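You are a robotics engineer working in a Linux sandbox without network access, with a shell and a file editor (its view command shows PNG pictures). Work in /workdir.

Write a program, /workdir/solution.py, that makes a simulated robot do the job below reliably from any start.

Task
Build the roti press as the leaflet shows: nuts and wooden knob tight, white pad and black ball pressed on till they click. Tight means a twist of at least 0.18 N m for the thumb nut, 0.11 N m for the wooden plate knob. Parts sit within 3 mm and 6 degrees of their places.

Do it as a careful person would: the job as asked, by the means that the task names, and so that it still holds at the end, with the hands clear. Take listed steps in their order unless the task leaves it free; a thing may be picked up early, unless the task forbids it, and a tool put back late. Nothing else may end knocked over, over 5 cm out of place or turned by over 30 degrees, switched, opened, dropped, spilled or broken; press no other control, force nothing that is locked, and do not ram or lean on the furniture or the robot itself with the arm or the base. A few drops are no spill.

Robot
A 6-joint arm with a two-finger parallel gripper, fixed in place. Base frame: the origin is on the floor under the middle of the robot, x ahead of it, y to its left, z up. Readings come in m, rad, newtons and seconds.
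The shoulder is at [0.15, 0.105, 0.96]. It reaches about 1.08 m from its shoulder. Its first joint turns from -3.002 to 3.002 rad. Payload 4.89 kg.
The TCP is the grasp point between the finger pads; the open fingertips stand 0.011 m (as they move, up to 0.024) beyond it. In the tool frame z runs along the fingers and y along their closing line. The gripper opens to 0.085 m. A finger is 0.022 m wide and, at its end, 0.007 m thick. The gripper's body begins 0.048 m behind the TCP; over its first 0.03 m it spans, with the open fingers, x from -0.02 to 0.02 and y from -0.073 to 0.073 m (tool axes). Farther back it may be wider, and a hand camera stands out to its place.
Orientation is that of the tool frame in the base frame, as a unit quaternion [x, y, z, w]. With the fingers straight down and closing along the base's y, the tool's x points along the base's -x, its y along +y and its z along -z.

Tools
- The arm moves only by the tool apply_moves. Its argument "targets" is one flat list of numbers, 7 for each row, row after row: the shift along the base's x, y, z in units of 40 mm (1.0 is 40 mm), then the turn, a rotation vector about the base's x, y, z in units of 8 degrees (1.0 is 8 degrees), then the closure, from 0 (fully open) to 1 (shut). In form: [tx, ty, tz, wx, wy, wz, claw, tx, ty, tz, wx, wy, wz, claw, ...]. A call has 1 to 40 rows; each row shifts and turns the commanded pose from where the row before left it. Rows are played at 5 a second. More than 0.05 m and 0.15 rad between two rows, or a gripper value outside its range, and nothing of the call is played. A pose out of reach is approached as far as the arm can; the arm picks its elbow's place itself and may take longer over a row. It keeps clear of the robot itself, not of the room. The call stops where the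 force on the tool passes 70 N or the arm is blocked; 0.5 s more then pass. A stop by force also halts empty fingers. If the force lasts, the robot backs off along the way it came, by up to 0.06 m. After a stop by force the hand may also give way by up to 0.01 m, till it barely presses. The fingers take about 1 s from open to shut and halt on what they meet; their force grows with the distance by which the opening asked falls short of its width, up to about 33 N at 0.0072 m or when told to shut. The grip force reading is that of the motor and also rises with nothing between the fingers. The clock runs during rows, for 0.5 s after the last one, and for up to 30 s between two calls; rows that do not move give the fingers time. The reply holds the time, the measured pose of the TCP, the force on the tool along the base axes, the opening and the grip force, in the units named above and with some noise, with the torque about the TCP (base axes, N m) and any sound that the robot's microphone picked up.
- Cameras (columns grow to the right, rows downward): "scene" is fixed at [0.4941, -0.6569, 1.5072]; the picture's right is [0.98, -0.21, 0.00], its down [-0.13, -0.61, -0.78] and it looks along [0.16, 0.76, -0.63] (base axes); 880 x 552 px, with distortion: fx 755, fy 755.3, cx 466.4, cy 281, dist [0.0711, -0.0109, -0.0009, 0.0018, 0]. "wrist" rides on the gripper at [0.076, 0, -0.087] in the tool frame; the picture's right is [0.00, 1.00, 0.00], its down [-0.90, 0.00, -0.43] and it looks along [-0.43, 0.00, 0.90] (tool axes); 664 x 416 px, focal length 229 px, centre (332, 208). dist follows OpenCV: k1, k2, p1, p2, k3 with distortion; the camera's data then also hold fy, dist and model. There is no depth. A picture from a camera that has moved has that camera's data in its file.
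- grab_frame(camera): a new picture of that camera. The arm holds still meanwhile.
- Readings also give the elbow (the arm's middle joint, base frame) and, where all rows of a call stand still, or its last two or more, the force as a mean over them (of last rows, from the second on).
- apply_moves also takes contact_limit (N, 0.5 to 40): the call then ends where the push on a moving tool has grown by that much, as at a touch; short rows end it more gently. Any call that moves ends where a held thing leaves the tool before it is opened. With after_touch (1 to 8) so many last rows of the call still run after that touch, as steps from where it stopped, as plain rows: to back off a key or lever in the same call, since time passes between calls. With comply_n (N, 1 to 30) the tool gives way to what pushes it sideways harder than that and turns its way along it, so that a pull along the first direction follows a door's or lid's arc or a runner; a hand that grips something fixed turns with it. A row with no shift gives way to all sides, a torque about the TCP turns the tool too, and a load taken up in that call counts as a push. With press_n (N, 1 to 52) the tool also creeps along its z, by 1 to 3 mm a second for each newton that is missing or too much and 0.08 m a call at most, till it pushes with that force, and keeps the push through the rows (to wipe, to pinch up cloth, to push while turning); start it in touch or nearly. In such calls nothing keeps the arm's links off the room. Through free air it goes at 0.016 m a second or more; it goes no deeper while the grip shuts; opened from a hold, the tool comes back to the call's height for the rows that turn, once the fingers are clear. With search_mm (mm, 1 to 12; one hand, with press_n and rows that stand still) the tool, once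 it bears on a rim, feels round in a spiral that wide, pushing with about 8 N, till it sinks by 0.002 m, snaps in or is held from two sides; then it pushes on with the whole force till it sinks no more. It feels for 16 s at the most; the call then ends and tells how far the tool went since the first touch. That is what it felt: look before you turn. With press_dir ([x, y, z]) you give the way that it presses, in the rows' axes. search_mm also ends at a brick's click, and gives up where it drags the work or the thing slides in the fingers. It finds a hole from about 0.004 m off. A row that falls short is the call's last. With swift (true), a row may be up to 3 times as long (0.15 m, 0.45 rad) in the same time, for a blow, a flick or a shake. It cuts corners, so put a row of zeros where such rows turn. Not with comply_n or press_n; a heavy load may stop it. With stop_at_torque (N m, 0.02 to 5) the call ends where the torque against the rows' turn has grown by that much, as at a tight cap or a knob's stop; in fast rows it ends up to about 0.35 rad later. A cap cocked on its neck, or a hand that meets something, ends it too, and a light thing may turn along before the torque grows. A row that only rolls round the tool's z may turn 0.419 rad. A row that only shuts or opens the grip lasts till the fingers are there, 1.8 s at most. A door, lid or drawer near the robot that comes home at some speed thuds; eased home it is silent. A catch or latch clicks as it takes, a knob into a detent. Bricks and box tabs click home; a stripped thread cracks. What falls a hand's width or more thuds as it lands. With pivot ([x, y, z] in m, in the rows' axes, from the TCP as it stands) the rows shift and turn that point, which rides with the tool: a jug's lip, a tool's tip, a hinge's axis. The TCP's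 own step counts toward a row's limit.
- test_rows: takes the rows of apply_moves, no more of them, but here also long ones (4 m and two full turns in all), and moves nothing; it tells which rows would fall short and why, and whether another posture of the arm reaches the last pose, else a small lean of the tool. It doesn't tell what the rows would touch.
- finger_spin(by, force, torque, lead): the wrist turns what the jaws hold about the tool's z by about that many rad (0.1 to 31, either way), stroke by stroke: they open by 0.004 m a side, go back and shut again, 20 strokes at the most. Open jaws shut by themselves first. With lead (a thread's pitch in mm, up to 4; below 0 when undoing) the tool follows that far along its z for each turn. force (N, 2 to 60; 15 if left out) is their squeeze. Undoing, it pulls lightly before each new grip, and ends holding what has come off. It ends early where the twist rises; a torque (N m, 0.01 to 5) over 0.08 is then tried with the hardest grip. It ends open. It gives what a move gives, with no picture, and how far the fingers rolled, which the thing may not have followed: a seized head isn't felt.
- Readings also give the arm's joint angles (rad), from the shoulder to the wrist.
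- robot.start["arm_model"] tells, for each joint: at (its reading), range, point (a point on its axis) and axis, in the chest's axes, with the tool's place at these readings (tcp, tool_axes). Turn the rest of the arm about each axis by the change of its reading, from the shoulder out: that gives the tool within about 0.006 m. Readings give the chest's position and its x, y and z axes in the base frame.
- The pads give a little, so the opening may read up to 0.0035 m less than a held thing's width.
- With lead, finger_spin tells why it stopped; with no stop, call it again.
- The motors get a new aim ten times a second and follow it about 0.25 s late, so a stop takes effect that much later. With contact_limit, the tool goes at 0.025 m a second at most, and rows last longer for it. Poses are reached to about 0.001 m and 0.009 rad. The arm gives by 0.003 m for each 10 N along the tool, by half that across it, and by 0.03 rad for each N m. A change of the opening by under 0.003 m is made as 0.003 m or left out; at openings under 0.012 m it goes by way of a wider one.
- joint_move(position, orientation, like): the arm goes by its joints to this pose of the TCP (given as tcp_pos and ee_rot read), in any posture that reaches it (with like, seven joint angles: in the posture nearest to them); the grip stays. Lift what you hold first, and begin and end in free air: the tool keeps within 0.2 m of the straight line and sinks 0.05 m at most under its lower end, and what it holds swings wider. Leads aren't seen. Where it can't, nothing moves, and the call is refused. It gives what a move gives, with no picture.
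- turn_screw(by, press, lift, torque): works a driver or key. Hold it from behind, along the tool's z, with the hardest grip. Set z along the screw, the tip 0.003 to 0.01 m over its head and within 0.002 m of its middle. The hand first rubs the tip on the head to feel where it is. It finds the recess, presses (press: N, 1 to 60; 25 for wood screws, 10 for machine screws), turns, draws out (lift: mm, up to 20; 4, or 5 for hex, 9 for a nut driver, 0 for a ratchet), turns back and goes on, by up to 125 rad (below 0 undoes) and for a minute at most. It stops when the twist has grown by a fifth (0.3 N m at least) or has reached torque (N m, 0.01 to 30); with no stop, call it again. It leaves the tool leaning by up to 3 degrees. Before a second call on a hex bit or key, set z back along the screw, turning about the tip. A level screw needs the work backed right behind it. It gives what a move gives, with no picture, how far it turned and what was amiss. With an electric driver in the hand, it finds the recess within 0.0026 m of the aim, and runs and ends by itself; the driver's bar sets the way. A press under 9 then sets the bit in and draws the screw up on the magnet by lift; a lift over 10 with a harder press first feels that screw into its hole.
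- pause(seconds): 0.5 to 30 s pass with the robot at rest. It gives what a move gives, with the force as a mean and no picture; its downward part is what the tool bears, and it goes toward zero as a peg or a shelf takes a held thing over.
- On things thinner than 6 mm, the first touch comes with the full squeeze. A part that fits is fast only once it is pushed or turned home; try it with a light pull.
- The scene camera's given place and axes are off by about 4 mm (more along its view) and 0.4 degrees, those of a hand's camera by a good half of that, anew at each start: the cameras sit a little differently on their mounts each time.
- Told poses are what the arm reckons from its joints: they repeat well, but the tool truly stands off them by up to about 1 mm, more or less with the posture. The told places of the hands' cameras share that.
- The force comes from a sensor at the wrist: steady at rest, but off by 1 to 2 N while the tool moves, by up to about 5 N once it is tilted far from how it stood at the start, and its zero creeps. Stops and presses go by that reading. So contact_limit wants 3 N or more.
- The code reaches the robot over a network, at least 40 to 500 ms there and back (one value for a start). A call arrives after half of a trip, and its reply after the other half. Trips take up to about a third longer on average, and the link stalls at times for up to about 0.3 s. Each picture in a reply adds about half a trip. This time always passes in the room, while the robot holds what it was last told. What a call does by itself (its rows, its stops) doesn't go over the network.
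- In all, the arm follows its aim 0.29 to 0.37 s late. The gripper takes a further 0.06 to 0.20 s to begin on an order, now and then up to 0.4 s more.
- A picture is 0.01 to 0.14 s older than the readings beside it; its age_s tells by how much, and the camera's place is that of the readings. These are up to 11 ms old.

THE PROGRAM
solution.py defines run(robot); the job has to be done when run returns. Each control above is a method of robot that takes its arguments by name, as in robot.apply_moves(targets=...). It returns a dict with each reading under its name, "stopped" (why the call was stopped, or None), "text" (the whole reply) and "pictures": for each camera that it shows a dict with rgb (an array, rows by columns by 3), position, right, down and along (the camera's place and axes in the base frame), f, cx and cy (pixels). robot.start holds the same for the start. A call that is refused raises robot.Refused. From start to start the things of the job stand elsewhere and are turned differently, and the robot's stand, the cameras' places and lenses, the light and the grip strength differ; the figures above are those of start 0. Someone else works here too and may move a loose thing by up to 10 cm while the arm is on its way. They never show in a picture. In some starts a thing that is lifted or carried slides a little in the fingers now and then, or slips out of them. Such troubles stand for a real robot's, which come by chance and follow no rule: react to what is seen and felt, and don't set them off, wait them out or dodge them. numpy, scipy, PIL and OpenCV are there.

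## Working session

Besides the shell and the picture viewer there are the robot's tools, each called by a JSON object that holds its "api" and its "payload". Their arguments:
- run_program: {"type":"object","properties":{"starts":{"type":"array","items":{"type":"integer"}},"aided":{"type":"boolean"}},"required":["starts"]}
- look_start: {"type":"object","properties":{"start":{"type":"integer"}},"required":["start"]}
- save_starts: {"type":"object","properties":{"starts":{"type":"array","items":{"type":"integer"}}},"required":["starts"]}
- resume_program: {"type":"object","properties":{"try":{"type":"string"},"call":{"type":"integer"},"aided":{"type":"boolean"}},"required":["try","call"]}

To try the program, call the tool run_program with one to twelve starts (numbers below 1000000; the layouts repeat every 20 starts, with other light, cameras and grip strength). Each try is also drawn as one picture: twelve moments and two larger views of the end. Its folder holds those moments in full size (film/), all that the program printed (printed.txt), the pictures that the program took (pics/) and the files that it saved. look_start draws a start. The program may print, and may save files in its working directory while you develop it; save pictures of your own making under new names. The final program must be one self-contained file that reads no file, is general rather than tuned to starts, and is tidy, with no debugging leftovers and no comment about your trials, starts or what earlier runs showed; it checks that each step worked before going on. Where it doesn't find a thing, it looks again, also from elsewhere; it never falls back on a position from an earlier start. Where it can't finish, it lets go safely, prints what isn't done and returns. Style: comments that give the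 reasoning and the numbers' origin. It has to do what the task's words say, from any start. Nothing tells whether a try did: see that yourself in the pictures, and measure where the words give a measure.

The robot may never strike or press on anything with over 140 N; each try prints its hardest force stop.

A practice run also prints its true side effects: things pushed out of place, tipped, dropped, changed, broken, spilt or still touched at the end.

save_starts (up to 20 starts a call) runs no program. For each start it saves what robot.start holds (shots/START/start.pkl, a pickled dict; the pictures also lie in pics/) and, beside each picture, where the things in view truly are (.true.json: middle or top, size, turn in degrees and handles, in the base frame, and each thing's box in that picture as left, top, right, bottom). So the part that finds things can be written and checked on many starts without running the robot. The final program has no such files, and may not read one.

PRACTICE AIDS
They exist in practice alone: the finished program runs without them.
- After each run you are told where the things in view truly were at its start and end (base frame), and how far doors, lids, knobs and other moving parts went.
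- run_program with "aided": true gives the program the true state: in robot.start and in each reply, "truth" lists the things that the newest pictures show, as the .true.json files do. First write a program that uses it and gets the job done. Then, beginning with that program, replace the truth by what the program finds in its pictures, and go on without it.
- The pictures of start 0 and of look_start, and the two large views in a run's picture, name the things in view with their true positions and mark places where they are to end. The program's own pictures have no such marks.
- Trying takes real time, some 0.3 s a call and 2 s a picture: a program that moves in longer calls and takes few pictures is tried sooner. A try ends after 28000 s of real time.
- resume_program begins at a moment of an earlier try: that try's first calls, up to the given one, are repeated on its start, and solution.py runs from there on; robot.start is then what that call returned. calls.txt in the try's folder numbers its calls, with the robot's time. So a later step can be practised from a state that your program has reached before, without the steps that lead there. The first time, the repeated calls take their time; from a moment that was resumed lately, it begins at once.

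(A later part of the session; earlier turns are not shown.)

View /workdir/v/leaf0.png

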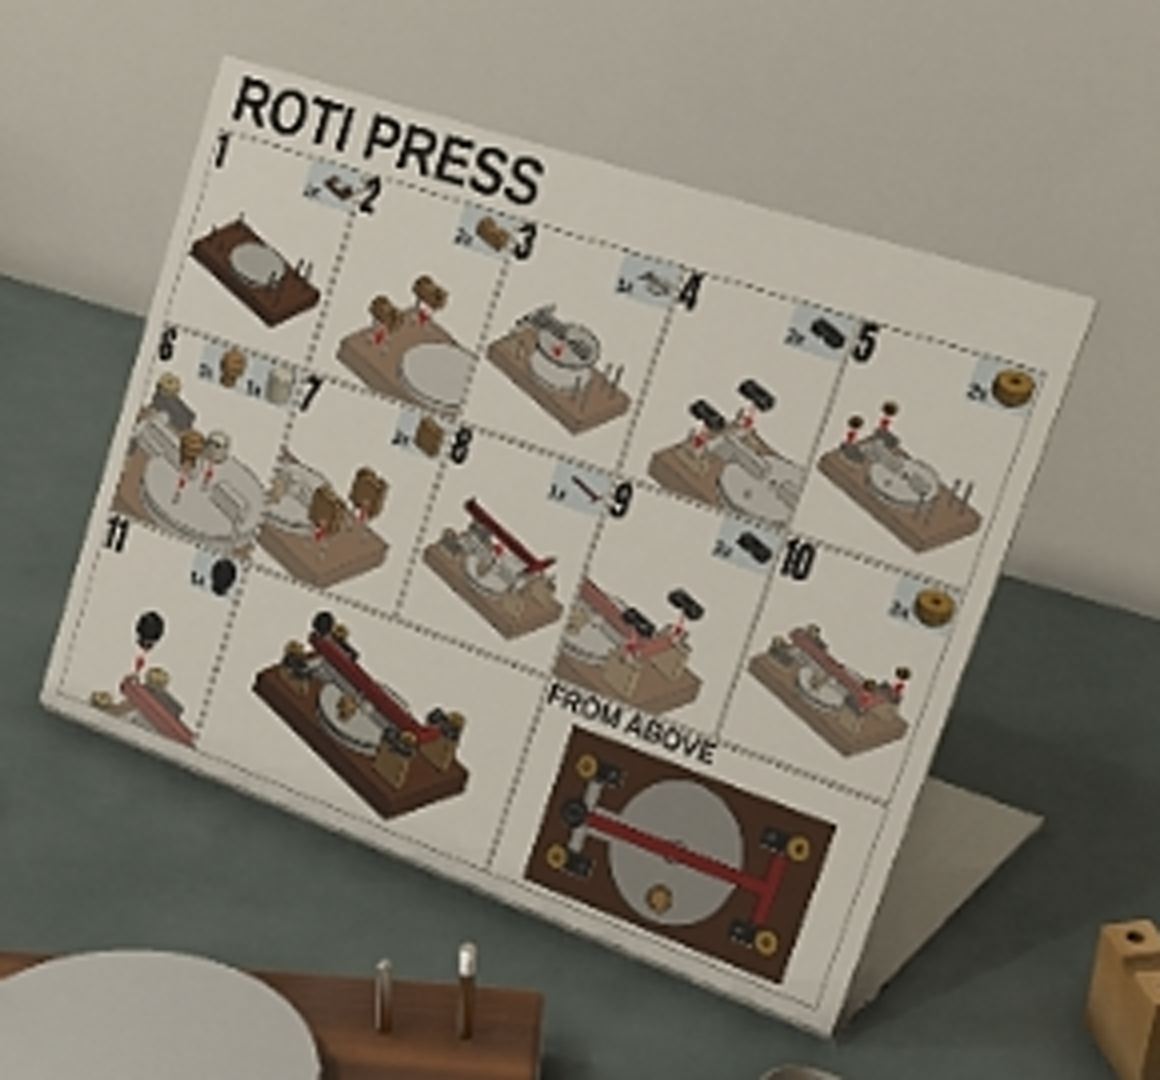

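View /workdir/v/m0.png

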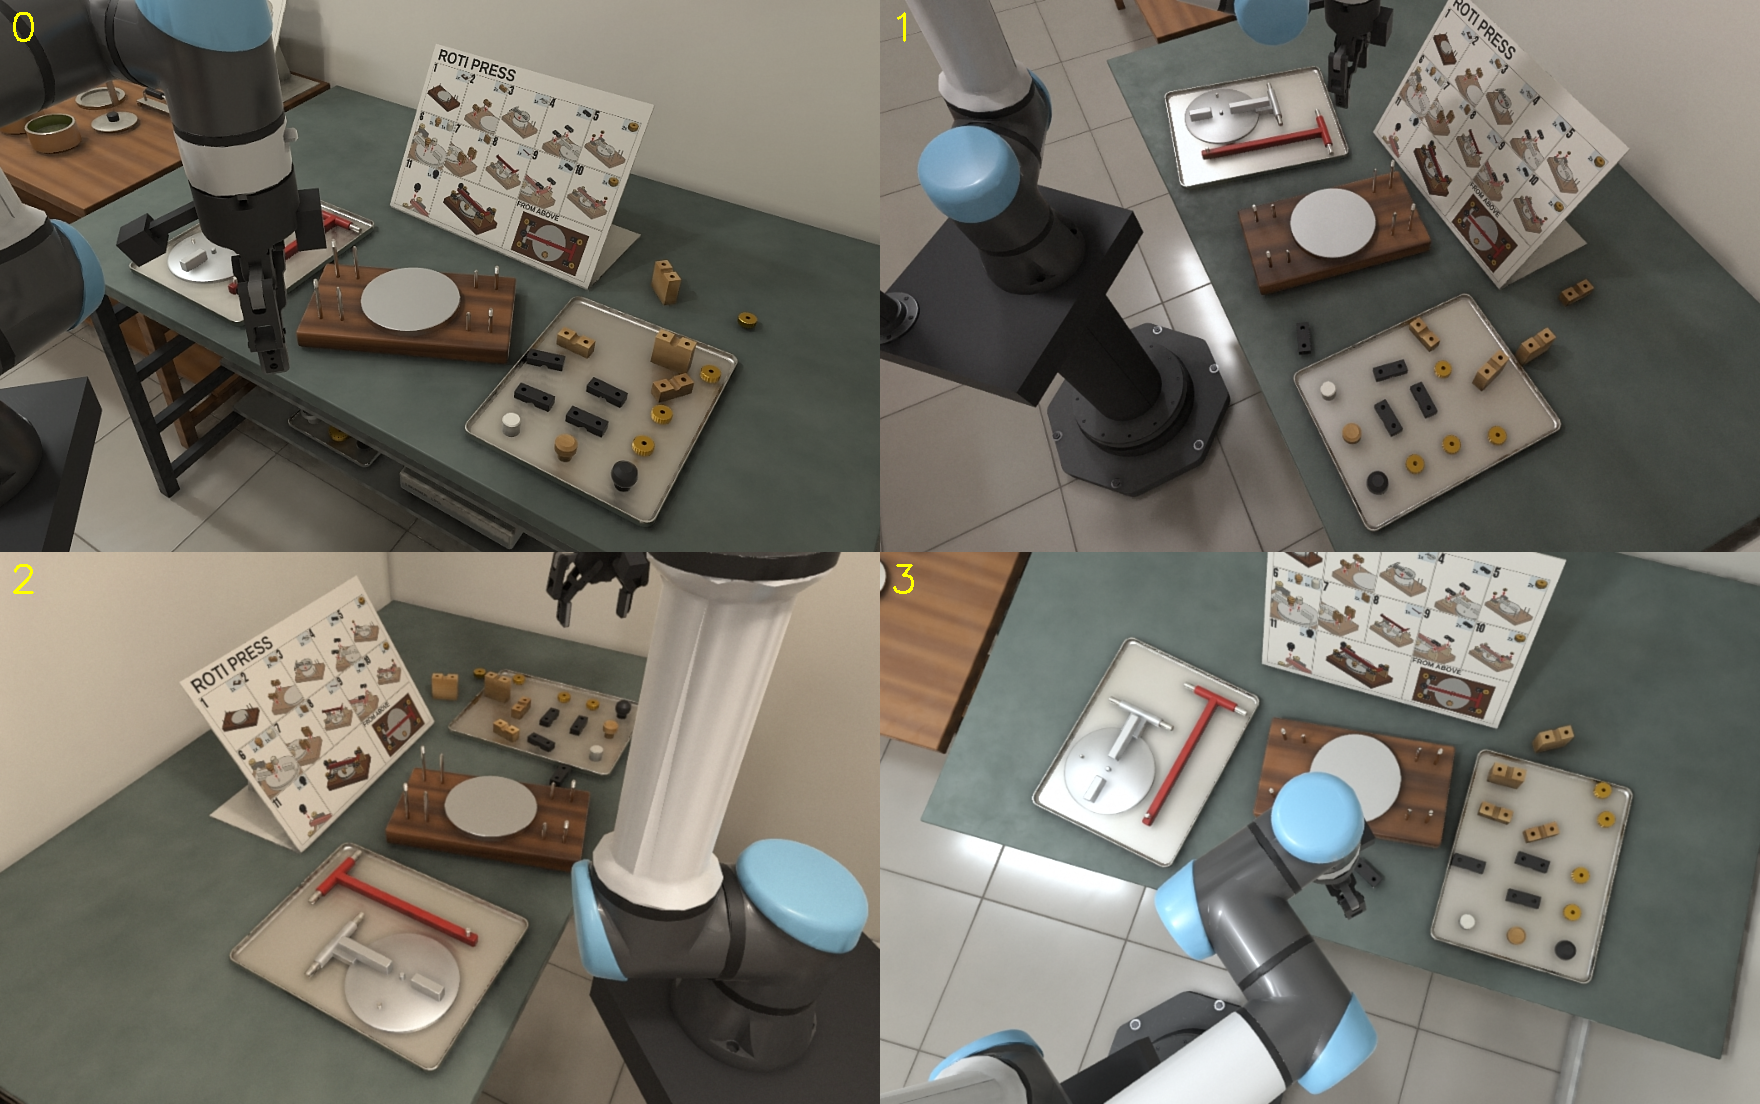

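View /workdir/v/m1.png

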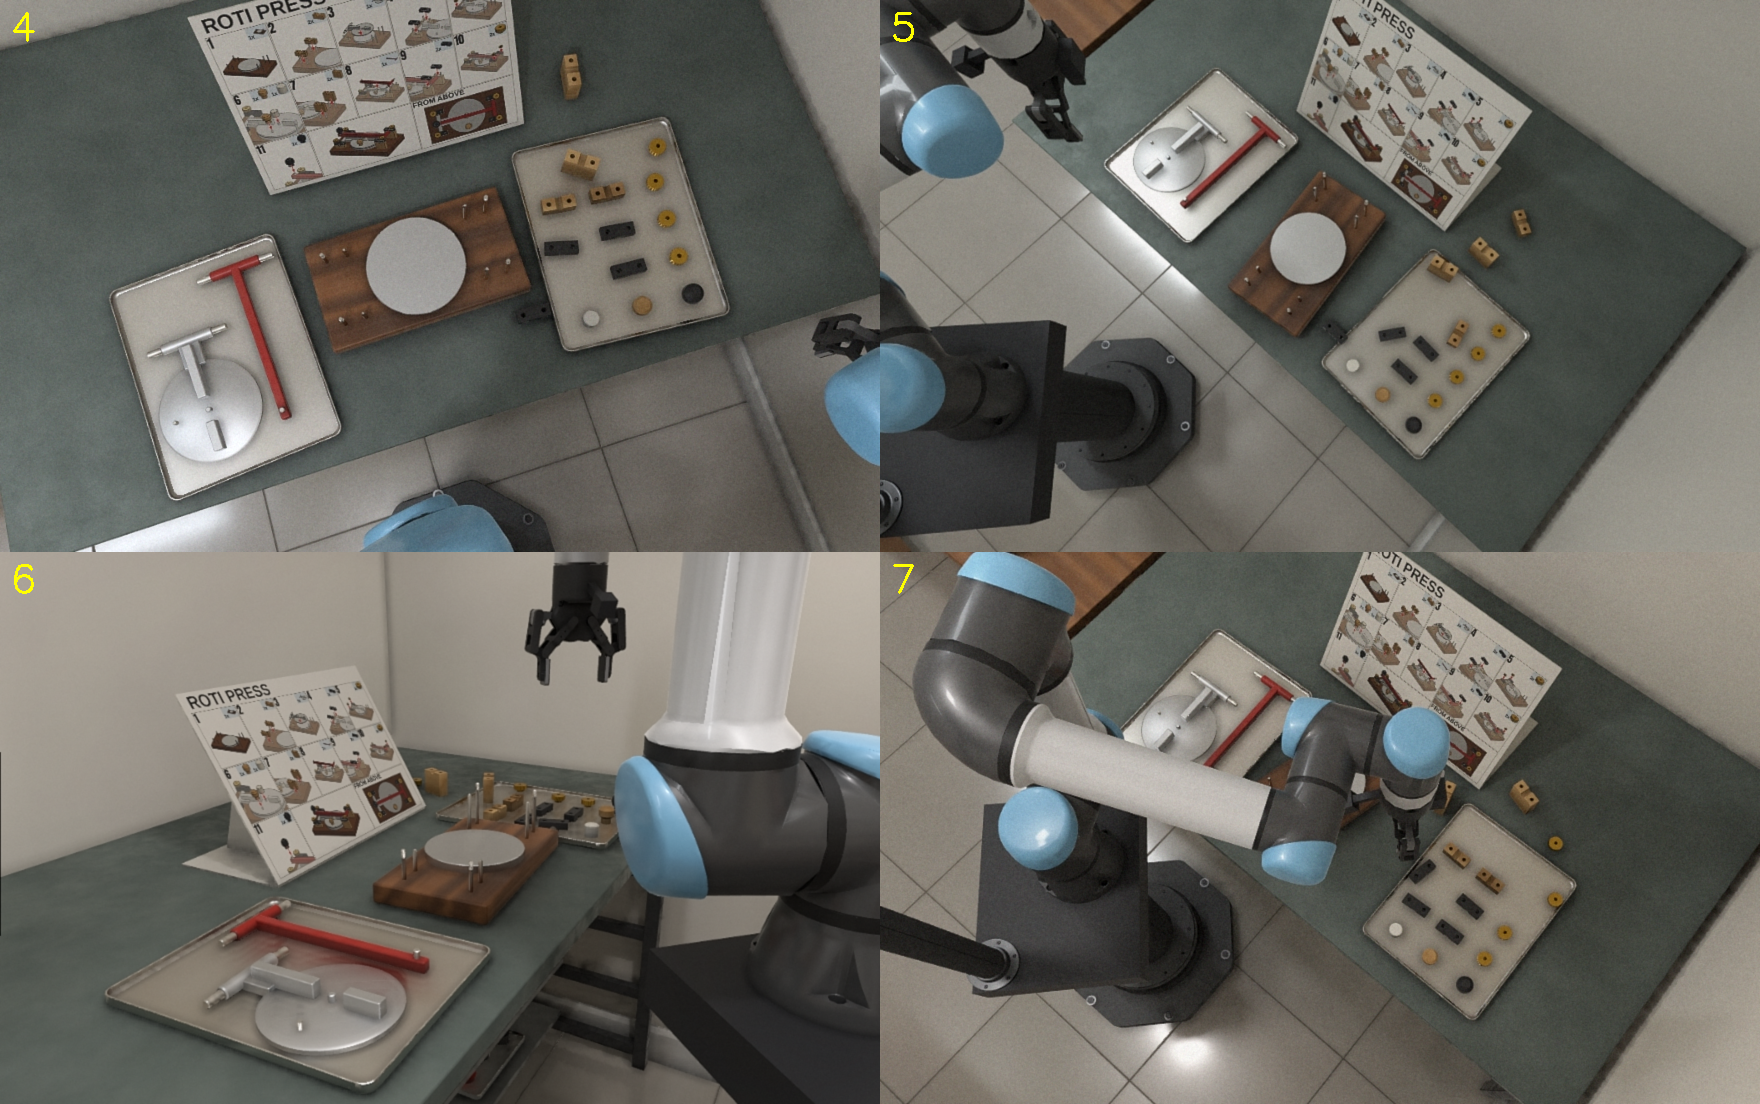

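View /workdir/v/m2.png

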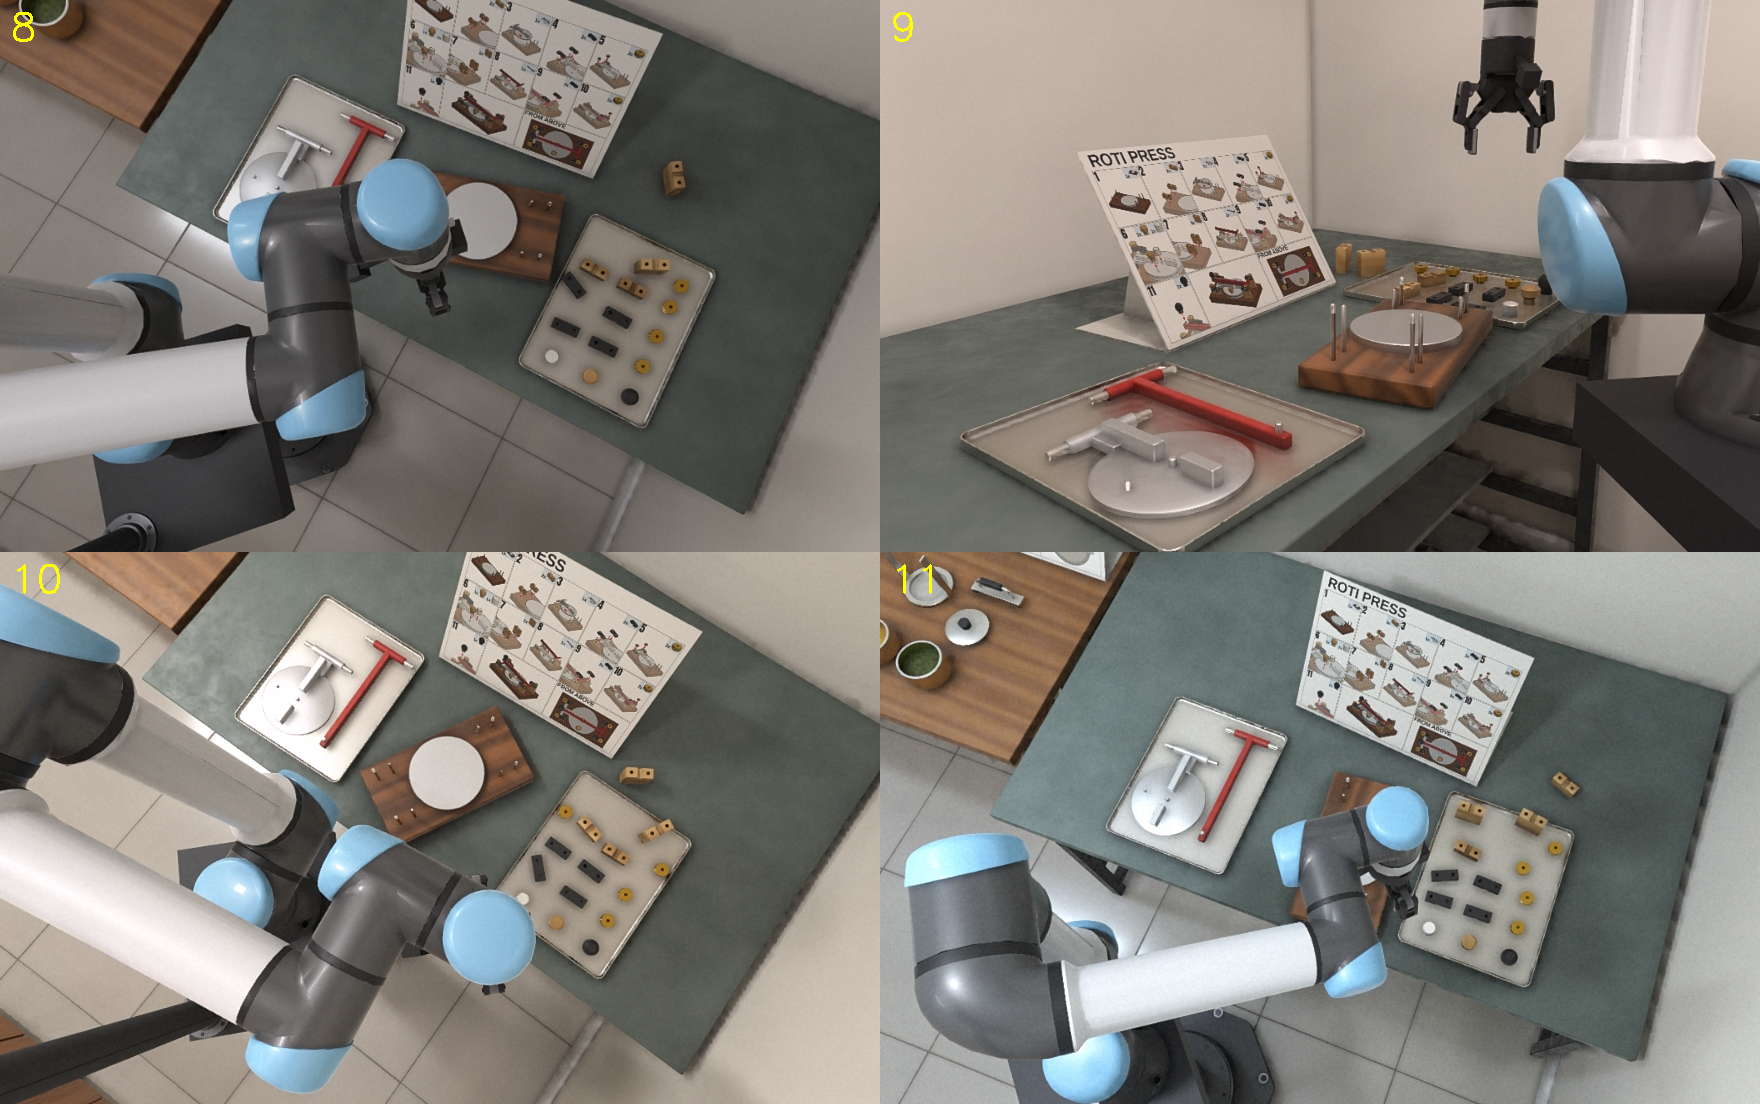

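View /workdir/v/m3.png

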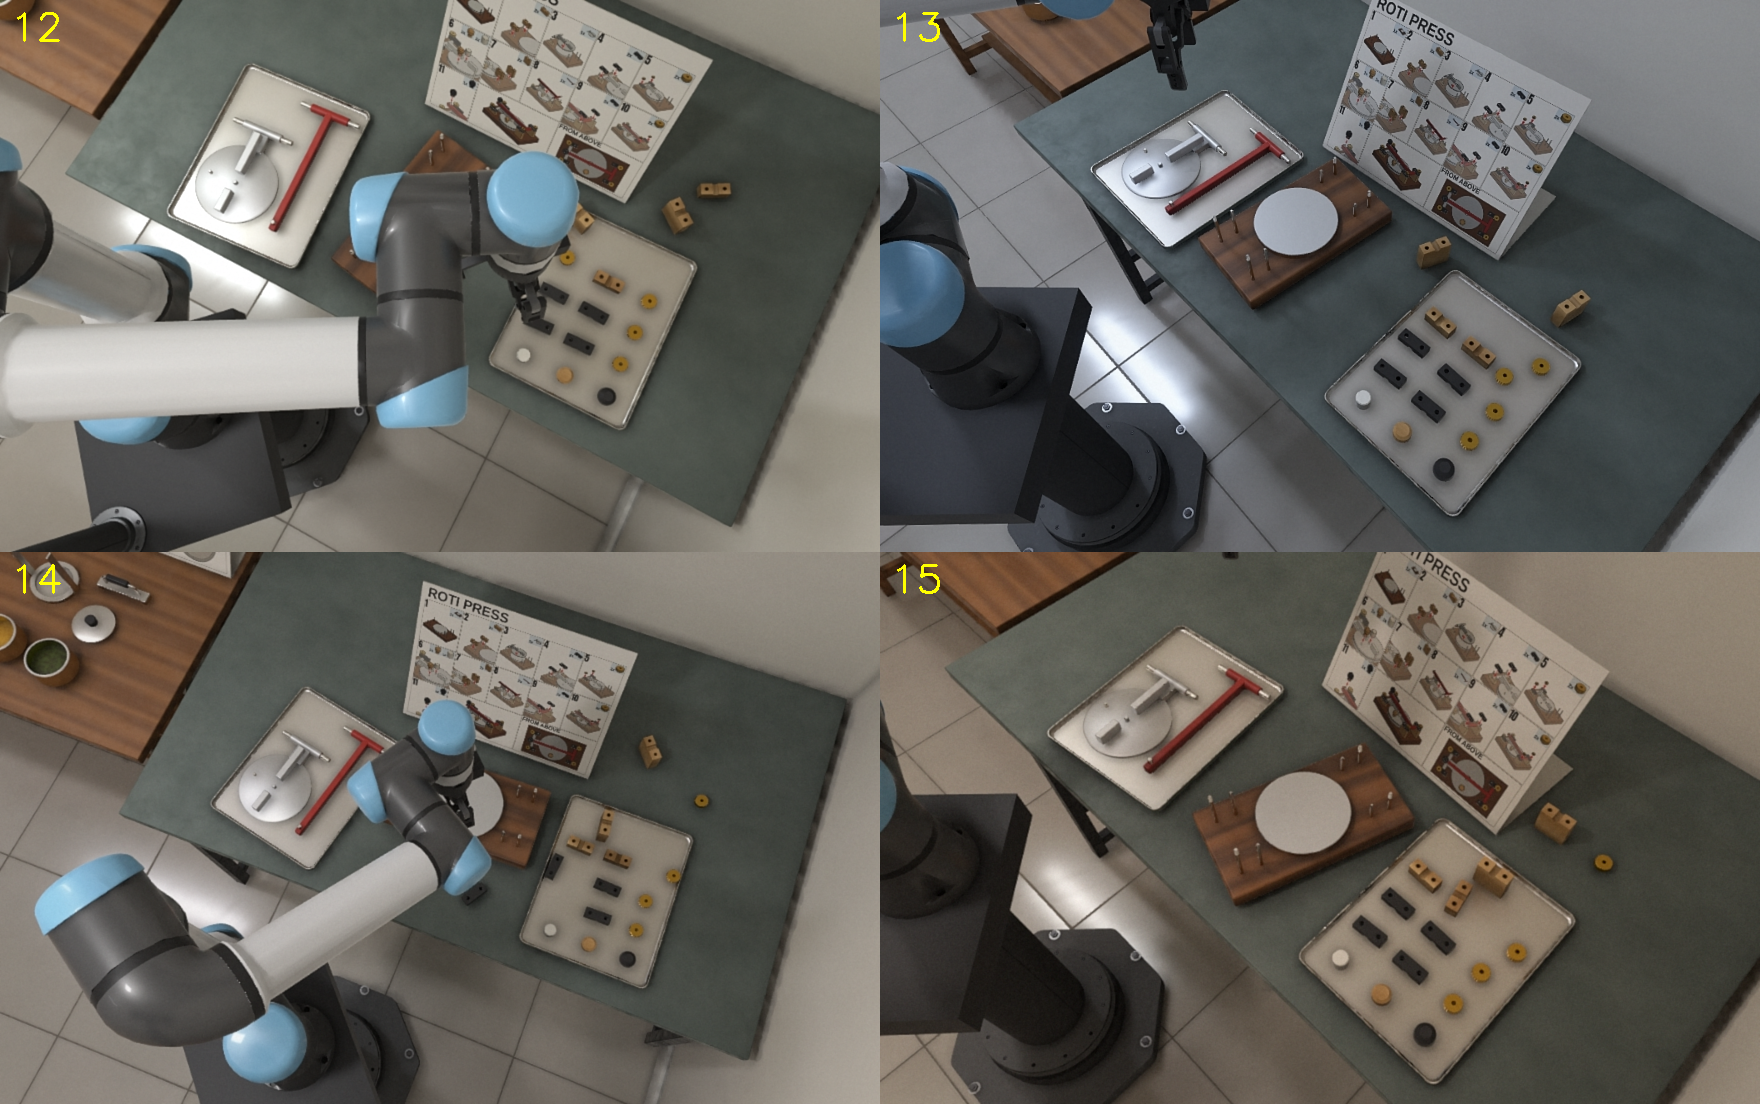

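View /workdir/v/m4.png

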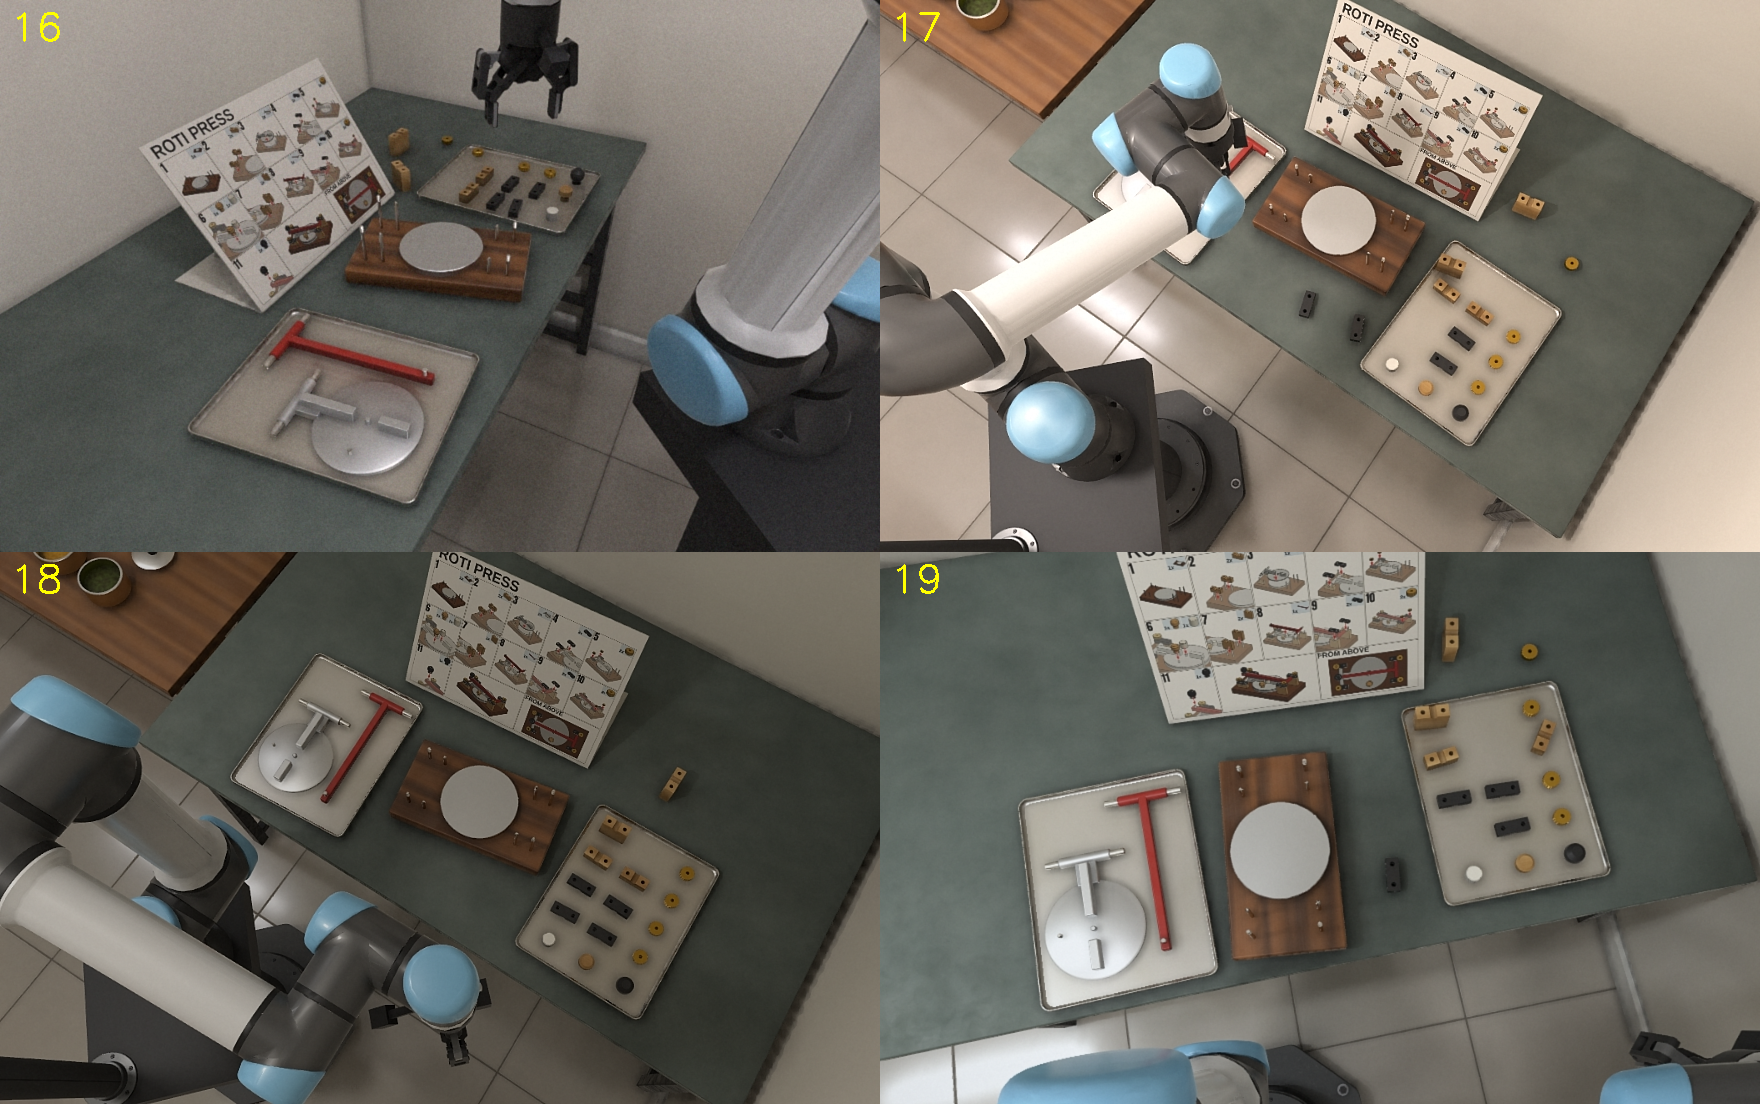

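```bash
cd /workdir; python3 -c "
import pickle,json,numpy as np
np.set_printoptions(precision=3,suppress=True,linewidth=200)
names=set()
for s in range(20):
    d=pickle.load(open(f'shots/{s}/start.pkl','rb'))
    T={}
    for c in ('scene','wrist'):
        for t in json.load(open(f'shots/{s}/pics/000_{c}.true.json'))['things']:
            T[(t['name'],tuple(t['centre']))]=t
            names.add((t['name'],tuple(t['size'])))
    w=d['pictures']['wrist'];sc=d['pictures']['scene']
    b=[t for t in T.values() if t['name']=='roti press base']
    far=max(np.hypot(t['centre'][0]-0.06,t['centre'][1]) for t in T.values())
    near=min(np.hypot(t['centre'][0]-0.06,t['centre'][1]) for t in T.values())
    print(s,len(T),'tcp',d['tcp_pos'],d['ee_rot'],'chest',d['chest position'],'wf',w['f'],w['rgb'].shape,w.get('dist'),'sf',sc['f'],sc['rgb'].shape,'base',[(t['centre'],t['yaw'],t['foot_top_z']) for t in b],'far %.2f near %.2f'%(far,near))
for n in sorted(names):print(n)
"
```

```text
0 16 tcp [0.4355, -0.1466, 1.0785] [0.0, 1.0, 0.0, 0.0] chest [-0.0002, 0.0, 0.96] wf 229.4 (416, 664, 3) None sf 755.0 (552, 880, 3) base [([0.597, 0.222, 0.792], 161.0, [0.74, 0.844])] far 1.04 near 0.52
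1 16 tcp [0.4933, 0.334, 1.0035] [0.0, 1.0, 0.0, -0.001] chest [-0.0001, -0.0001, 0.9598] wf 229.4 (416, 664, 3) None sf 605.9 (552, 880, 3) base [([0.496, 0.226, 0.792], 35.0, [0.74, 0.844])] far 0.89 near 0.46
2 16 tcp [0.5831, -0.0312, 1.047] [0.0, 1.0, 0.0, 0.0] chest [-0.0001, -0.0001, 0.9599] wf 229.4 (416, 664, 3) None sf 647.7 (552, 880, 3) base [([0.51, 0.147, 0.792], 60.0, [0.74, 0.844])] far 0.91 near 0.43
3 16 tcp [0.5269, 0.1917, 1.0247] [0.001, 1.0, 0.0, 0.0] chest [-0.0, 0.0002, 0.9601] wf 229.4 (416, 664, 3) None sf 690.3 (552, 880, 3) base [([0.643, 0.332, 0.792], -38.0, [0.74, 0.844])] far 0.94 near 0.56
4 16 tcp [0.5546, -0.2044, 1.0536] [0.0, 1.0, 0.0, 0.001] chest [0.0002, -0.0, 0.96] wf 229.4 (416, 664, 3) None sf 749.1 (552, 880, 3) base [([0.482, 0.326, 0.792], -44.0, [0.74, 0.844])] far 0.85 near 0.47
5 16 tcp [0.3309, 0.3744, 1.0984] [-0.001, 1.0, 0.0, 0.0] chest [-0.0001, -0.0, 0.96] wf 229.4 (416, 664, 3) None sf 542.7 (552, 880, 3) base [([0.644, 0.25, 0.792], 51.0, [0.74, 0.844])] far 1.06 near 0.58
6 16 tcp [0.5607, 0.0472, 1.0228] [0.002, 1.0, 0.0, -0.001] chest [-0.0001, -0.0001, 0.9599] wf 229.4 (416, 664, 3) None sf 675.6 (552, 880, 3) base [([0.529, 0.209, 0.792], -40.0, [0.74, 0.844])] far 0.98 near 0.50
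7 16 tcp [0.6188, -0.0619, 1.0643] [0.0, 1.0, 0.0, 0.0] chest [0.0, 0.0001, 0.9601] wf 229.4 (416, 664, 3) None sf 755.0 (552, 880, 3) base [([0.518, 0.128, 0.792], -148.0, [0.74, 0.844])] far 0.88 near 0.35
8 16 tcp [0.5232, 0.07, 1.0834] [0.0, 1.0, 0.0, 0.001] chest [0.0001, -0.0001, 0.96] wf 229.4 (416, 664, 3) None sf 581.1 (552, 880, 3) base [([0.636, 0.187, 0.792], 151.0, [0.74, 0.844])] far 0.98 near 0.46
9 16 tcp [0.564, 0.0657, 1.0052] [0.0, 1.0, 0.0, 0.0] chest [0.0002, -0.0001, 0.9601] wf 229.4 (416, 664, 3) None sf 741.5 (552, 880, 3) base [([0.414, 0.246, 0.792], 147.0, [0.74, 0.844])] far 0.87 near 0.43
10 16 tcp [0.4192, -0.1068, 1.0976] [0.001, 1.0, 0.002, -0.001] chest [0.0, -0.0001, 0.9601] wf 229.4 (416, 664, 3) None sf 548.9 (552, 880, 3) base [([0.405, 0.205, 0.792], -163.0, [0.74, 0.844])] far 0.73 near 0.40
11 16 tcp [0.5775, 0.0577, 1.0338] [0.0, 1.0, 0.0, 0.0] chest [0.0001, -0.0001, 0.9601] wf 229.4 (416, 664, 3) None sf 755.0 (552, 880, 3) base [([0.587, 0.204, 0.792], -130.0, [0.74, 0.844])] far 0.99 near 0.54
12 16 tcp [0.5976, -0.0042, 1.0978] [0.0, 1.0, 0.0, 0.001] chest [0.0, 0.0001, 0.9601] wf 229.4 (416, 664, 3) None sf 650.5 (552, 880, 3) base [([0.514, 0.193, 0.792], 35.0, [0.74, 0.844])] far 0.98 near 0.42
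13 16 tcp [0.3704, 0.3165, 1.0966] [0.0, 1.0, 0.0, 0.0] chest [-0.0001, 0.0001, 0.9599] wf 229.4 (416, 664, 3) None sf 627.3 (552, 880, 3) base [([0.505, 0.282, 0.792], -141.0, [0.74, 0.844])] far 0.91 near 0.49
14 16 tcp [0.4832, 0.2542, 1.0049] [0.0, 1.0, 0.0, 0.0] chest [-0.0001, 0.0, 0.96] wf 229.4 (416, 664, 3) None sf 755.0 (552, 880, 3) base [([0.537, 0.308, 0.792], -43.0, [0.74, 0.844])] far 0.93 near 0.44
15 16 tcp [0.5122, 0.3862, 1.0711] [0.0, 1.0, 0.0, 0.0] chest [-0.0001, 0.0, 0.96] wf 229.4 (416, 664, 3) None sf 710.2 (552, 880, 3) base [([0.601, 0.1, 0.792], -154.0, [0.74, 0.844])] far 1.00 near 0.41
16 16 tcp [0.4566, 0.1949, 1.056] [0.0, 1.0, 0.0, 0.001] chest [-0.0001, 0.0001, 0.96] wf 229.4 (416, 664, 3) None sf 595.3 (552, 880, 3) base [([0.551, 0.296, 0.792], 61.0, [0.74, 0.844])] far 0.98 near 0.55
17 16 tcp [0.3767, 0.374, 1.0232] [0.0, 1.0, 0.001, 0.0] chest [-0.0002, -0.0, 0.9601] wf 229.4 (416, 664, 3) None sf 755.0 (552, 880, 3) base [([0.571, 0.345, 0.792], -40.0, [0.74, 0.844])] far 0.97 near 0.46
18 16 tcp [0.4858, -0.2141, 1.074] [0.0, 1.0, -0.001, 0.0] chest [0.0001, 0.0001, 0.9601] wf 229.4 (416, 664, 3) None sf 755.0 (552, 880, 3) base [([0.625, 0.186, 0.792], -36.0, [0.74, 0.844])] far 0.95 near 0.46
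19 16 tcp [0.4634, -0.2985, 1.0997] [0.001, 1.0, 0.0, 0.0] chest [-0.0, 0.0001, 0.96] wf 229.4 (416, 664, 3) None sf 755.0 (552, 880, 3) base [([0.483, 0.236, 0.792], -140.0, [0.74, 0.844])] far 0.93 near 0.46
('bearing cap', (0.052, 0.02, 0.013))
('low bearing block', (0.052, 0.02, 0.021))
('press lever', (0.253, 0.12, 0.026))
('pressure pad', (0.024, 0.024, 0.021))
('roti press base', (0.31, 0.17, 0.104))
('tall bearing block', (0.052, 0.02, 0.049))
('thumb nut', (0.026, 0.026, 0.015))
('upper press plate', (0.193, 0.15, 0.027))
```

```bash
cd /workdir; python3 -c "
import json
for s in (4,):
    for t in json.load(open(f'shots/{s}/pics/000_scene.true.json'))['things']: print(t)
"
cat > solution.py <<'EOF'
import numpy as np, time, os, pickle, sys
from scipy.spatial.transform import Rotation as Rot

def down(yaw, pitch=0.0):
    R = Rot.from_euler('z', yaw) * Rot.from_euler('y', -pitch) * Rot.from_quat([0, 1, 0, 0])
    return R

class A:
    def __init__(s, robot):
        s.r = robot; s.last = robot.start; s.claw = 0.0
    def go(s, p, R, **kw):
        p0 = np.array(s.last['tcp_pos']); R0 = Rot.from_quat(s.last['ee_rot'])
        d = np.array(p) - p0; w = (R * R0.inv()).as_rotvec()
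        n = int(max(1, np.ceil(np.linalg.norm(d) / 0.045), np.ceil(np.linalg.norm(w) / 0.14)))
        row = list(d / n / 0.04) + list(np.degrees(w) / n / 8) + [s.claw]
        t = time.time()
        s.last = s.r.apply_moves(targets=[float(x) for x in row * n], **kw)
        print('go', np.round(p, 4), '->', s.last['tcp_pos'], s.last['stopped'], list(s.last.get('pictures', {})), 'real', round(time.time() - t, 2), 't', s.last['t'])
        return s.last

def run(robot):
    print(os.getcwd(), sys.version, os.cpu_count(), [m for m in dir(robot) if not m.startswith('_')])
    a = A(robot)
    print(robot.start.get('truth'))
    r = a.go([0.5, 0.25, 1.05], down(0.8))
    print(r['text']); print([k for k in r])
    t = time.time(); g = robot.grab_frame(camera='wrist'); print(time.time() - t, list(g), g['text'])
    r = a.go([0.55, 0.38, 0.95], down(0.8, 0.5))
    r = a.go([0.48, 0.33, 0.90], down(0.8, 0.0))
    r = a.go([0.48, 0.33, 1.0], down(0.8, 0.0))
    print(robot.test_rows(targets=[5.0, 0, 0, 0, 0, 0, 0, 10.0, 0, 0, 0, 0, 0, 0]))
EOF
```

```text
{'name': 'roti press base', 'centre': [0.482, 0.326, 0.792], 'size': [0.31, 0.17, 0.104], 'yaw': -44.0, 'tilt': 0, 'foot_top_z': [0.74, 0.844], 'box': [303, 187, 531, 353]}
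{'name': 'upper press plate', 'centre': [0.17, 0.511, 0.757], 'size': [0.193, 0.15, 0.027], 'yaw': -131.0, 'tilt': 0, 'foot_top_z': [0.744, 0.771], 'box': [146, 323, 263, 463]}
{'name': 'press lever', 'centre': [0.278, 0.484, 0.757], 'size': [0.253, 0.12, 0.026], 'yaw': 49.0, 'tilt': 0, 'foot_top_z': [0.744, 0.77], 'box': [196, 251, 292, 420]}
{'name': 'low bearing block', 'centre': [0.675, 0.18, 0.754], 'size': [0.052, 0.02, 0.021], 'yaw': -52.0, 'tilt': 0, 'foot_top_z': [0.744, 0.765], 'box': [540, 193, 576, 215]}
{'name': 'bearing cap', 'centre': [0.505, 0.138, 0.746], 'size': [0.052, 0.02, 0.013], 'yaw': 132.0, 'tilt': 0, 'foot_top_z': [0.74, 0.753], 'box': [515, 302, 552, 324]}
{'name': 'low bearing block', 'centre': [0.726, 0.121, 0.754], 'size': [0.052, 0.02, 0.021], 'yaw': -50.0, 'tilt': 0, 'foot_top_z': [0.744, 0.765], 'box': [588, 182, 626, 205]}
{'name': 'bearing cap', 'centre': [0.633, 0.039, 0.75], 'size': [0.052, 0.02, 0.013], 'yaw': -48.0, 'tilt': 0, 'foot_top_z': [0.744, 0.757], 'box': [610, 258, 648, 280]}
{'name': 'tall bearing block', 'centre': [0.872, 0.256, 0.764], 'size': [0.052, 0.02, 0.049], 'yaw': 35.0, 'tilt': 0, 'foot_top_z': [0.74, 0.789], 'box': [560, 54, 581, 100]}
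{'name': 'bearing cap', 'centre': [0.615, 0.145, 0.75], 'size': [0.052, 0.02, 0.013], 'yaw': -60.0, 'tilt': 0, 'foot_top_z': [0.744, 0.757], 'box': [544, 240, 579, 256]}
{'name': 'tall bearing block', 'centre': [0.743, 0.177, 0.768], 'size': [0.052, 0.02, 0.049], 'yaw': -81.0, 'tilt': 0, 'foot_top_z': [0.744, 0.793], 'box': [561, 148, 601, 181]}
{'name': 'bearing cap', 'centre': [0.679, 0.08, 0.75], 'size': [0.052, 0.02, 0.013], 'yaw': -52.0, 'tilt': 0, 'foot_top_z': [0.744, 0.757], 'box': [599, 221, 636, 241]}
{'name': 'thumb nut', 'centre': [0.684, -0.019, 0.751], 'size': [0.026, 0.026, 0.015], 'yaw': 131.0, 'tilt': 0, 'foot_top_z': [0.744, 0.759], 'box': [669, 247, 688, 266]}
{'name': 'thumb nut', 'centre': [0.731, 0.021, 0.751], 'size': [0.026, 0.026, 0.015], 'yaw': 131.0, 'tilt': 0, 'foot_top_z': [0.744, 0.759], 'box': [657, 210, 676, 228]}
{'name': 'thumb nut', 'centre': [0.777, 0.062, 0.751], 'size': [0.026, 0.026, 0.015], 'yaw': 131.0, 'tilt': 0, 'foot_top_z': [0.744, 0.759], 'box': [645, 173, 664, 191]}
{'name': 'thumb nut', 'centre': [0.832, 0.083, 0.751], 'size': [0.026, 0.026, 0.015], 'yaw': -151.0, 'tilt': 0, 'foot_top_z': [0.744, 0.759], 'box': [648, 138, 667, 156]}
{'name': 'pressure pad', 'centre': [0.535, 0.057, 0.754], 'size': [0.024, 0.024, 0.021], 'yaw': 131.0, 'tilt': 0, 'foot_top_z': [0.744, 0.765], 'box': [581, 310, 600, 328]}
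```

{"api": "run_program", "payload": {"starts": [4], "aided": true}}

```text
start 4: the program ran to its end; ended at 8 s after 6 calls; force stops 0; side effects: none; picture: runs/002_start4/film.png
truly, at the start (base frame, m): roti press base middle [0.482, 0.326, 0.792], turned -44.0 degrees; upper press plate middle [0.17, 0.511, 0.757], turned -131.0 degrees; press lever middle [0.278, 0.484, 0.757], turned 49.0 degrees; low bearing block middle [0.675, 0.18, 0.754], turned -52.0 degrees; bearing cap middle [0.505, 0.138, 0.746], turned 132.0 degrees; low bearing block middle [0.726, 0.121, 0.754], turned -50.0 degrees; bearing cap middle [0.633, 0.039, 0.75], turned -48.0 degrees; tall bearing block middle [0.872, 0.256, 0.764], turned 35.0 degrees; bearing cap middle [0.615, 0.145, 0.75], turned -60.0 degrees; tall bearing block middle [0.743, 0.177, 0.768], turned -81.0 degrees; bearing cap middle [0.679, 0.08, 0.75], turned -52.0 degrees; thumb nut middle [0.684, -0.019, 0.751], turned 131.0 degrees; thumb nut middle [0.731, 0.021, 0.751], turned 131.0 degrees; thumb nut middle [0.777, 0.062, 0.751], turned 131.0 degrees; thumb nut middle [0.832, 0.083, 0.751], turned -151.0 degrees; pressure pad middle [0.535, 0.057, 0.754], turned 131.0 degrees
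truly, at the end (base frame, m): roti press base middle [0.482, 0.326, 0.792], turned -44.0 degrees; upper press plate middle [0.17, 0.511, 0.757], turned -131.0 degrees; press lever middle [0.278, 0.484, 0.757], turned 49.0 degrees; low bearing block middle [0.675, 0.18, 0.754], turned -52.0 degrees; bearing cap middle [0.505, 0.138, 0.746], turned 132.0 degrees; low bearing block middle [0.726, 0.121, 0.754], turned -50.0 degrees; bearing cap middle [0.633, 0.039, 0.75], turned -48.0 degrees; tall bearing block middle [0.872, 0.256, 0.764], turned 35.0 degrees; bearing cap middle [0.615, 0.145, 0.75], turned -60.0 degrees; tall bearing block middle [0.743, 0.177, 0.768], turned -81.0 degrees; bearing cap middle [0.679, 0.08, 0.75], turned -52.0 degrees; thumb nut middle [0.684, -0.019, 0.751], turned 131.0 degrees; thumb nut middle [0.731, 0.021, 0.751], turned 131.0 degrees; thumb nut middle [0.777, 0.062, 0.751], turned 131.0 degrees; thumb nut middle [0.832, 0.083, 0.751], turned -151.0 degrees; pressure pad middle [0.535, 0.057, 0.754], turned 131.0 degrees
 'would fall short': 'row 2 (row 2: joint 3 at its end (1 is at the shoulder); short by 0.207 m and 0.0 rad; no clear posture reaches the last pose from here)', 'truth': [{'name': 'roti press base', 'centre': [0.482, 0.326, 0.792], 'size': [0.31, 0.17, 0.104], 'yaw': -44.0, 'tilt': 0, 'foot_top_z': [0.74, 0.844]}, {'name': 'upper press plate', 'centre': [0.17, 0.511, 0.757], 'size': [0.193, 0.15, 0.027], 'yaw': -131.0, 'tilt': 0, 'foot_top_z': [0.744, 0.771]}, {'name': 'press lever', 'centre': [0.278, 0.484, 0.757], 'size': [0.253, 0.12, 0.026], 'yaw': 49.0, 'tilt': 0, 'foot_top_z': [0.744, 0.77]}, {'name': 'low bearing block', 'centre': [0.675, 0.18, 0.754], 'size': [0.052, 0.02, 0.021], 'yaw': -52.0, 'tilt':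 0, 'foot_top_z': [0.744, 0.765]}, {'name': 'bearing cap', 'centre': [0.505, 0.138, 0.746], 'size': [0.052, 0.02, 0.013], 'yaw': 132.0, 'tilt': 0, 'foot_top_z': [0.74, 0.753]}, {'name': 'low bearing block', 'centre': [0.726, 0.121, 0.754], 'size': [0.052, 0.02, 0.021], 'yaw': -50.0, 'tilt': 0, 'foot_top_z': [0.744, 0.765]}, {'name': 'bearing cap', 'centre': [0.633, 0.039, 0.75], 'size': [0.052, 0.02, 0.013], 'yaw': -48.0, 'tilt': 0, 'foot_top_z': [0.744, 0.757]}, {'name': 'tall bearing block', 'centre': [0.872, 0.256, 0.764], 'size': [0.052, 0.02, 0.049], 'yaw': 35.0, 'tilt': 0, 'foot_top_z': [0.74, 0.789]}, {'name': 'bearing cap', 'centre': [0.615, 0.145, 0.75], 'size': [0.052, 0.02, 0.013], 'yaw': -60.0, 'tilt': 0, 'foot_top_z': [0.744, 0.757]}, {'name': 'tall bearing block', 'centre': [0.743, 0.177, 0.768], 'size': [0.052, 0.02, 0.049], 'yaw': -81.0, 'tilt': 0, 'foot_top_z': [0.744, 0.793]}, {'name': 'bearing cap', 'centre': [0.679, 0.08, 0.75], 'size': [0.052, 0.02, 0.013], 'yaw': -52.0, 'tilt': 0, 'foot_top_z': [0.744, 0.757]}, {'name': 'thumb nut', 'centre': [0.684, -0.019, 0.751], 'size': [0.026, 0.026, 0.015], 'yaw': 131.0, 'tilt': 0, 'foot_top_z': [0.744, 0.759]}, {'name': 'thumb nut', 'centre': [0.731, 0.021, 0.751], 'size': [0.026, 0.026, 0.015], 'yaw': 131.0, 'tilt': 0, 'foot_top_z': [0.744, 0.759]}, {'name': 'thumb nut', 'centre': [0.777, 0.062, 0.751], 'size': [0.026, 0.026, 0.015], 'yaw': 131.0, 'tilt': 0, 'foot_top_z': [0.744, 0.759]}, {'name': 'thumb nut', 'centre': [0.832, 0.083, 0.751], 'size': [0.026, 0.026, 0.015], 'yaw': -151.0, 'tilt': 0, 'foot_top_z': [0.744, 0.759]}, {'name': 'pressure pad', 'centre': [0.535, 0.057, 0.754], 'size': [0.024, 0.024, 0.021], 'yaw': 131.0, 'tilt': 0, 'foot_top_z': [0.744, 0.765]}], 'pictures': {}}
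```

```bash
cd /workdir; ls -R runs/002_start4 | head -60; cut -c1-600 runs/002_start4/printed.txt; cat runs/002_start4/calls.txt | cut -c1-300
```

```text
runs/002_start4:
calls.txt
film
film.png
pics
printed.txt
solution.py

runs/002_start4/film:
00_0s.png
01_0s.png
02_0s.png
03_7s.png
04_7s.png
05_7s.png
06_7s.png
07_7s.png
08_7s.png
09_8s.png
10_8s.png
11_8s.png

runs/002_start4/pics:
000_scene.json
000_scene.png
000_wrist.json
000_wrist.png
002_wrist.json
002_wrist.png
/workdir/runs/002_start4 3.13.15 (main, Aug  5 2026, 12:25:43) [GCC 15.3.0] 2 ['Refused', 'start']
[{'name': 'roti press base', 'centre': [0.482, 0.326, 0.792], 'size': [0.31, 0.17, 0.104], 'yaw': -44.0, 'tilt': 0, 'foot_top_z': [0.74, 0.844]}, {'name': 'upper press plate', 'centre': [0.17, 0.511, 0.757], 'size': [0.193, 0.15, 0.027], 'yaw': -131.0, 'tilt': 0, 'foot_top_z': [0.744, 0.771]}, {'name': 'press lever', 'centre': [0.278, 0.484, 0.757], 'size': [0.253, 0.12, 0.026], 'yaw': 49.0, 'tilt': 0, 'foot_top_z': [0.744, 0.77]}, {'name': 'low bearing block', 'centre': [0.675, 0.18, 0.754], 'size': [0.052, 0.02, 0.021], 'yaw': -52.0, 'tilt': 0, 'foot_top_z': [0.744, 0.765]}, {'name': 'bearin
go [0.5  0.25 1.05] -> [0.4994, 0.25, 1.0499] None [] real 2.27 t 3.0
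t: 3.0
tcp_pos: [0.4994, 0.25, 1.0499]
ee_rot: [-0.387, 0.922, 0.0, 0.0]
contact_force: [0.0, -0.4, 0.1]
wrist_torque: [0.05, -0.01, 0.01]
gripper_width: 0.0853
gripper_force: 0.0
joint angles: [0.25, 0.016, 0.0, 1.794, 1.81, 1.571, -0.548]
elbow: [0.0651, 0.0081, 1.3849]
joints allow a turn about the tool's z of: [3.491, -2.443]
chest position: [0.0002, -0.0, 0.96]
chest axes: [[1.0, 0.0001, 0.0], [-0.0001, 1.0, 0.0], [0.0, 0.0, 1.0]]
['stopped', 'text', 't', 'tcp_pos', 'ee_rot', 'contact_force', 'wrist_torque', 'gripper_width', 'gripper_force', 'joint angles', 'elbow', "joints allow a turn about the tool's z of", 'chest position', 'chest axes', 'truth', 'pictures']
1.0469393730163574 ['stopped', 'text', 'taken', 'truth', 'pictures'] taken
go [0.55 0.38 0.95] -> [0.5501, 0.3799, 0.9505] None [] real 1.26 t 4.9
go [0.48 0.33 0.9 ] -> [0.4804, 0.3303, 0.8998] None [] real 1.21 t 6.5
go [0.48 0.33 1.  ] -> [0.4792, 0.3298, 1.0003] None [] real 1.78 t 7.9
{'stopped': None, 'text': 'would fall short: row 2 (row 2: joint 3 at its end (1 is at the shoulder); short by 0.207 m and 0.0 rad; no clear posture reaches the last pose from here)', 'would fall short': 'row 2 (row 2: joint 3 at its end (1 is at the shoulder); short by 0.207 m and 0.0 rad; no clear posture reaches the last pose from here)', 'truth': [{'name': 'roti press base', 'centre': [0.482, 0.326, 0.792], 'size': [0.31, 0.17, 0.104], 'yaw': -44.0, 'tilt': 0, 'foot_top_z': [0.74, 0.844]}, {'name': 'upper press plate', 'centre': [0.17, 0.511, 0.757], 'size': [0.193, 0.15, 0.027], 'yaw': -1
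1 3.0 s apply_moves
2 3.1 s grab_frame
3 4.9 s apply_moves
4 6.5 s apply_moves
5 7.9 s apply_moves
6 8.0 s test_rows
```

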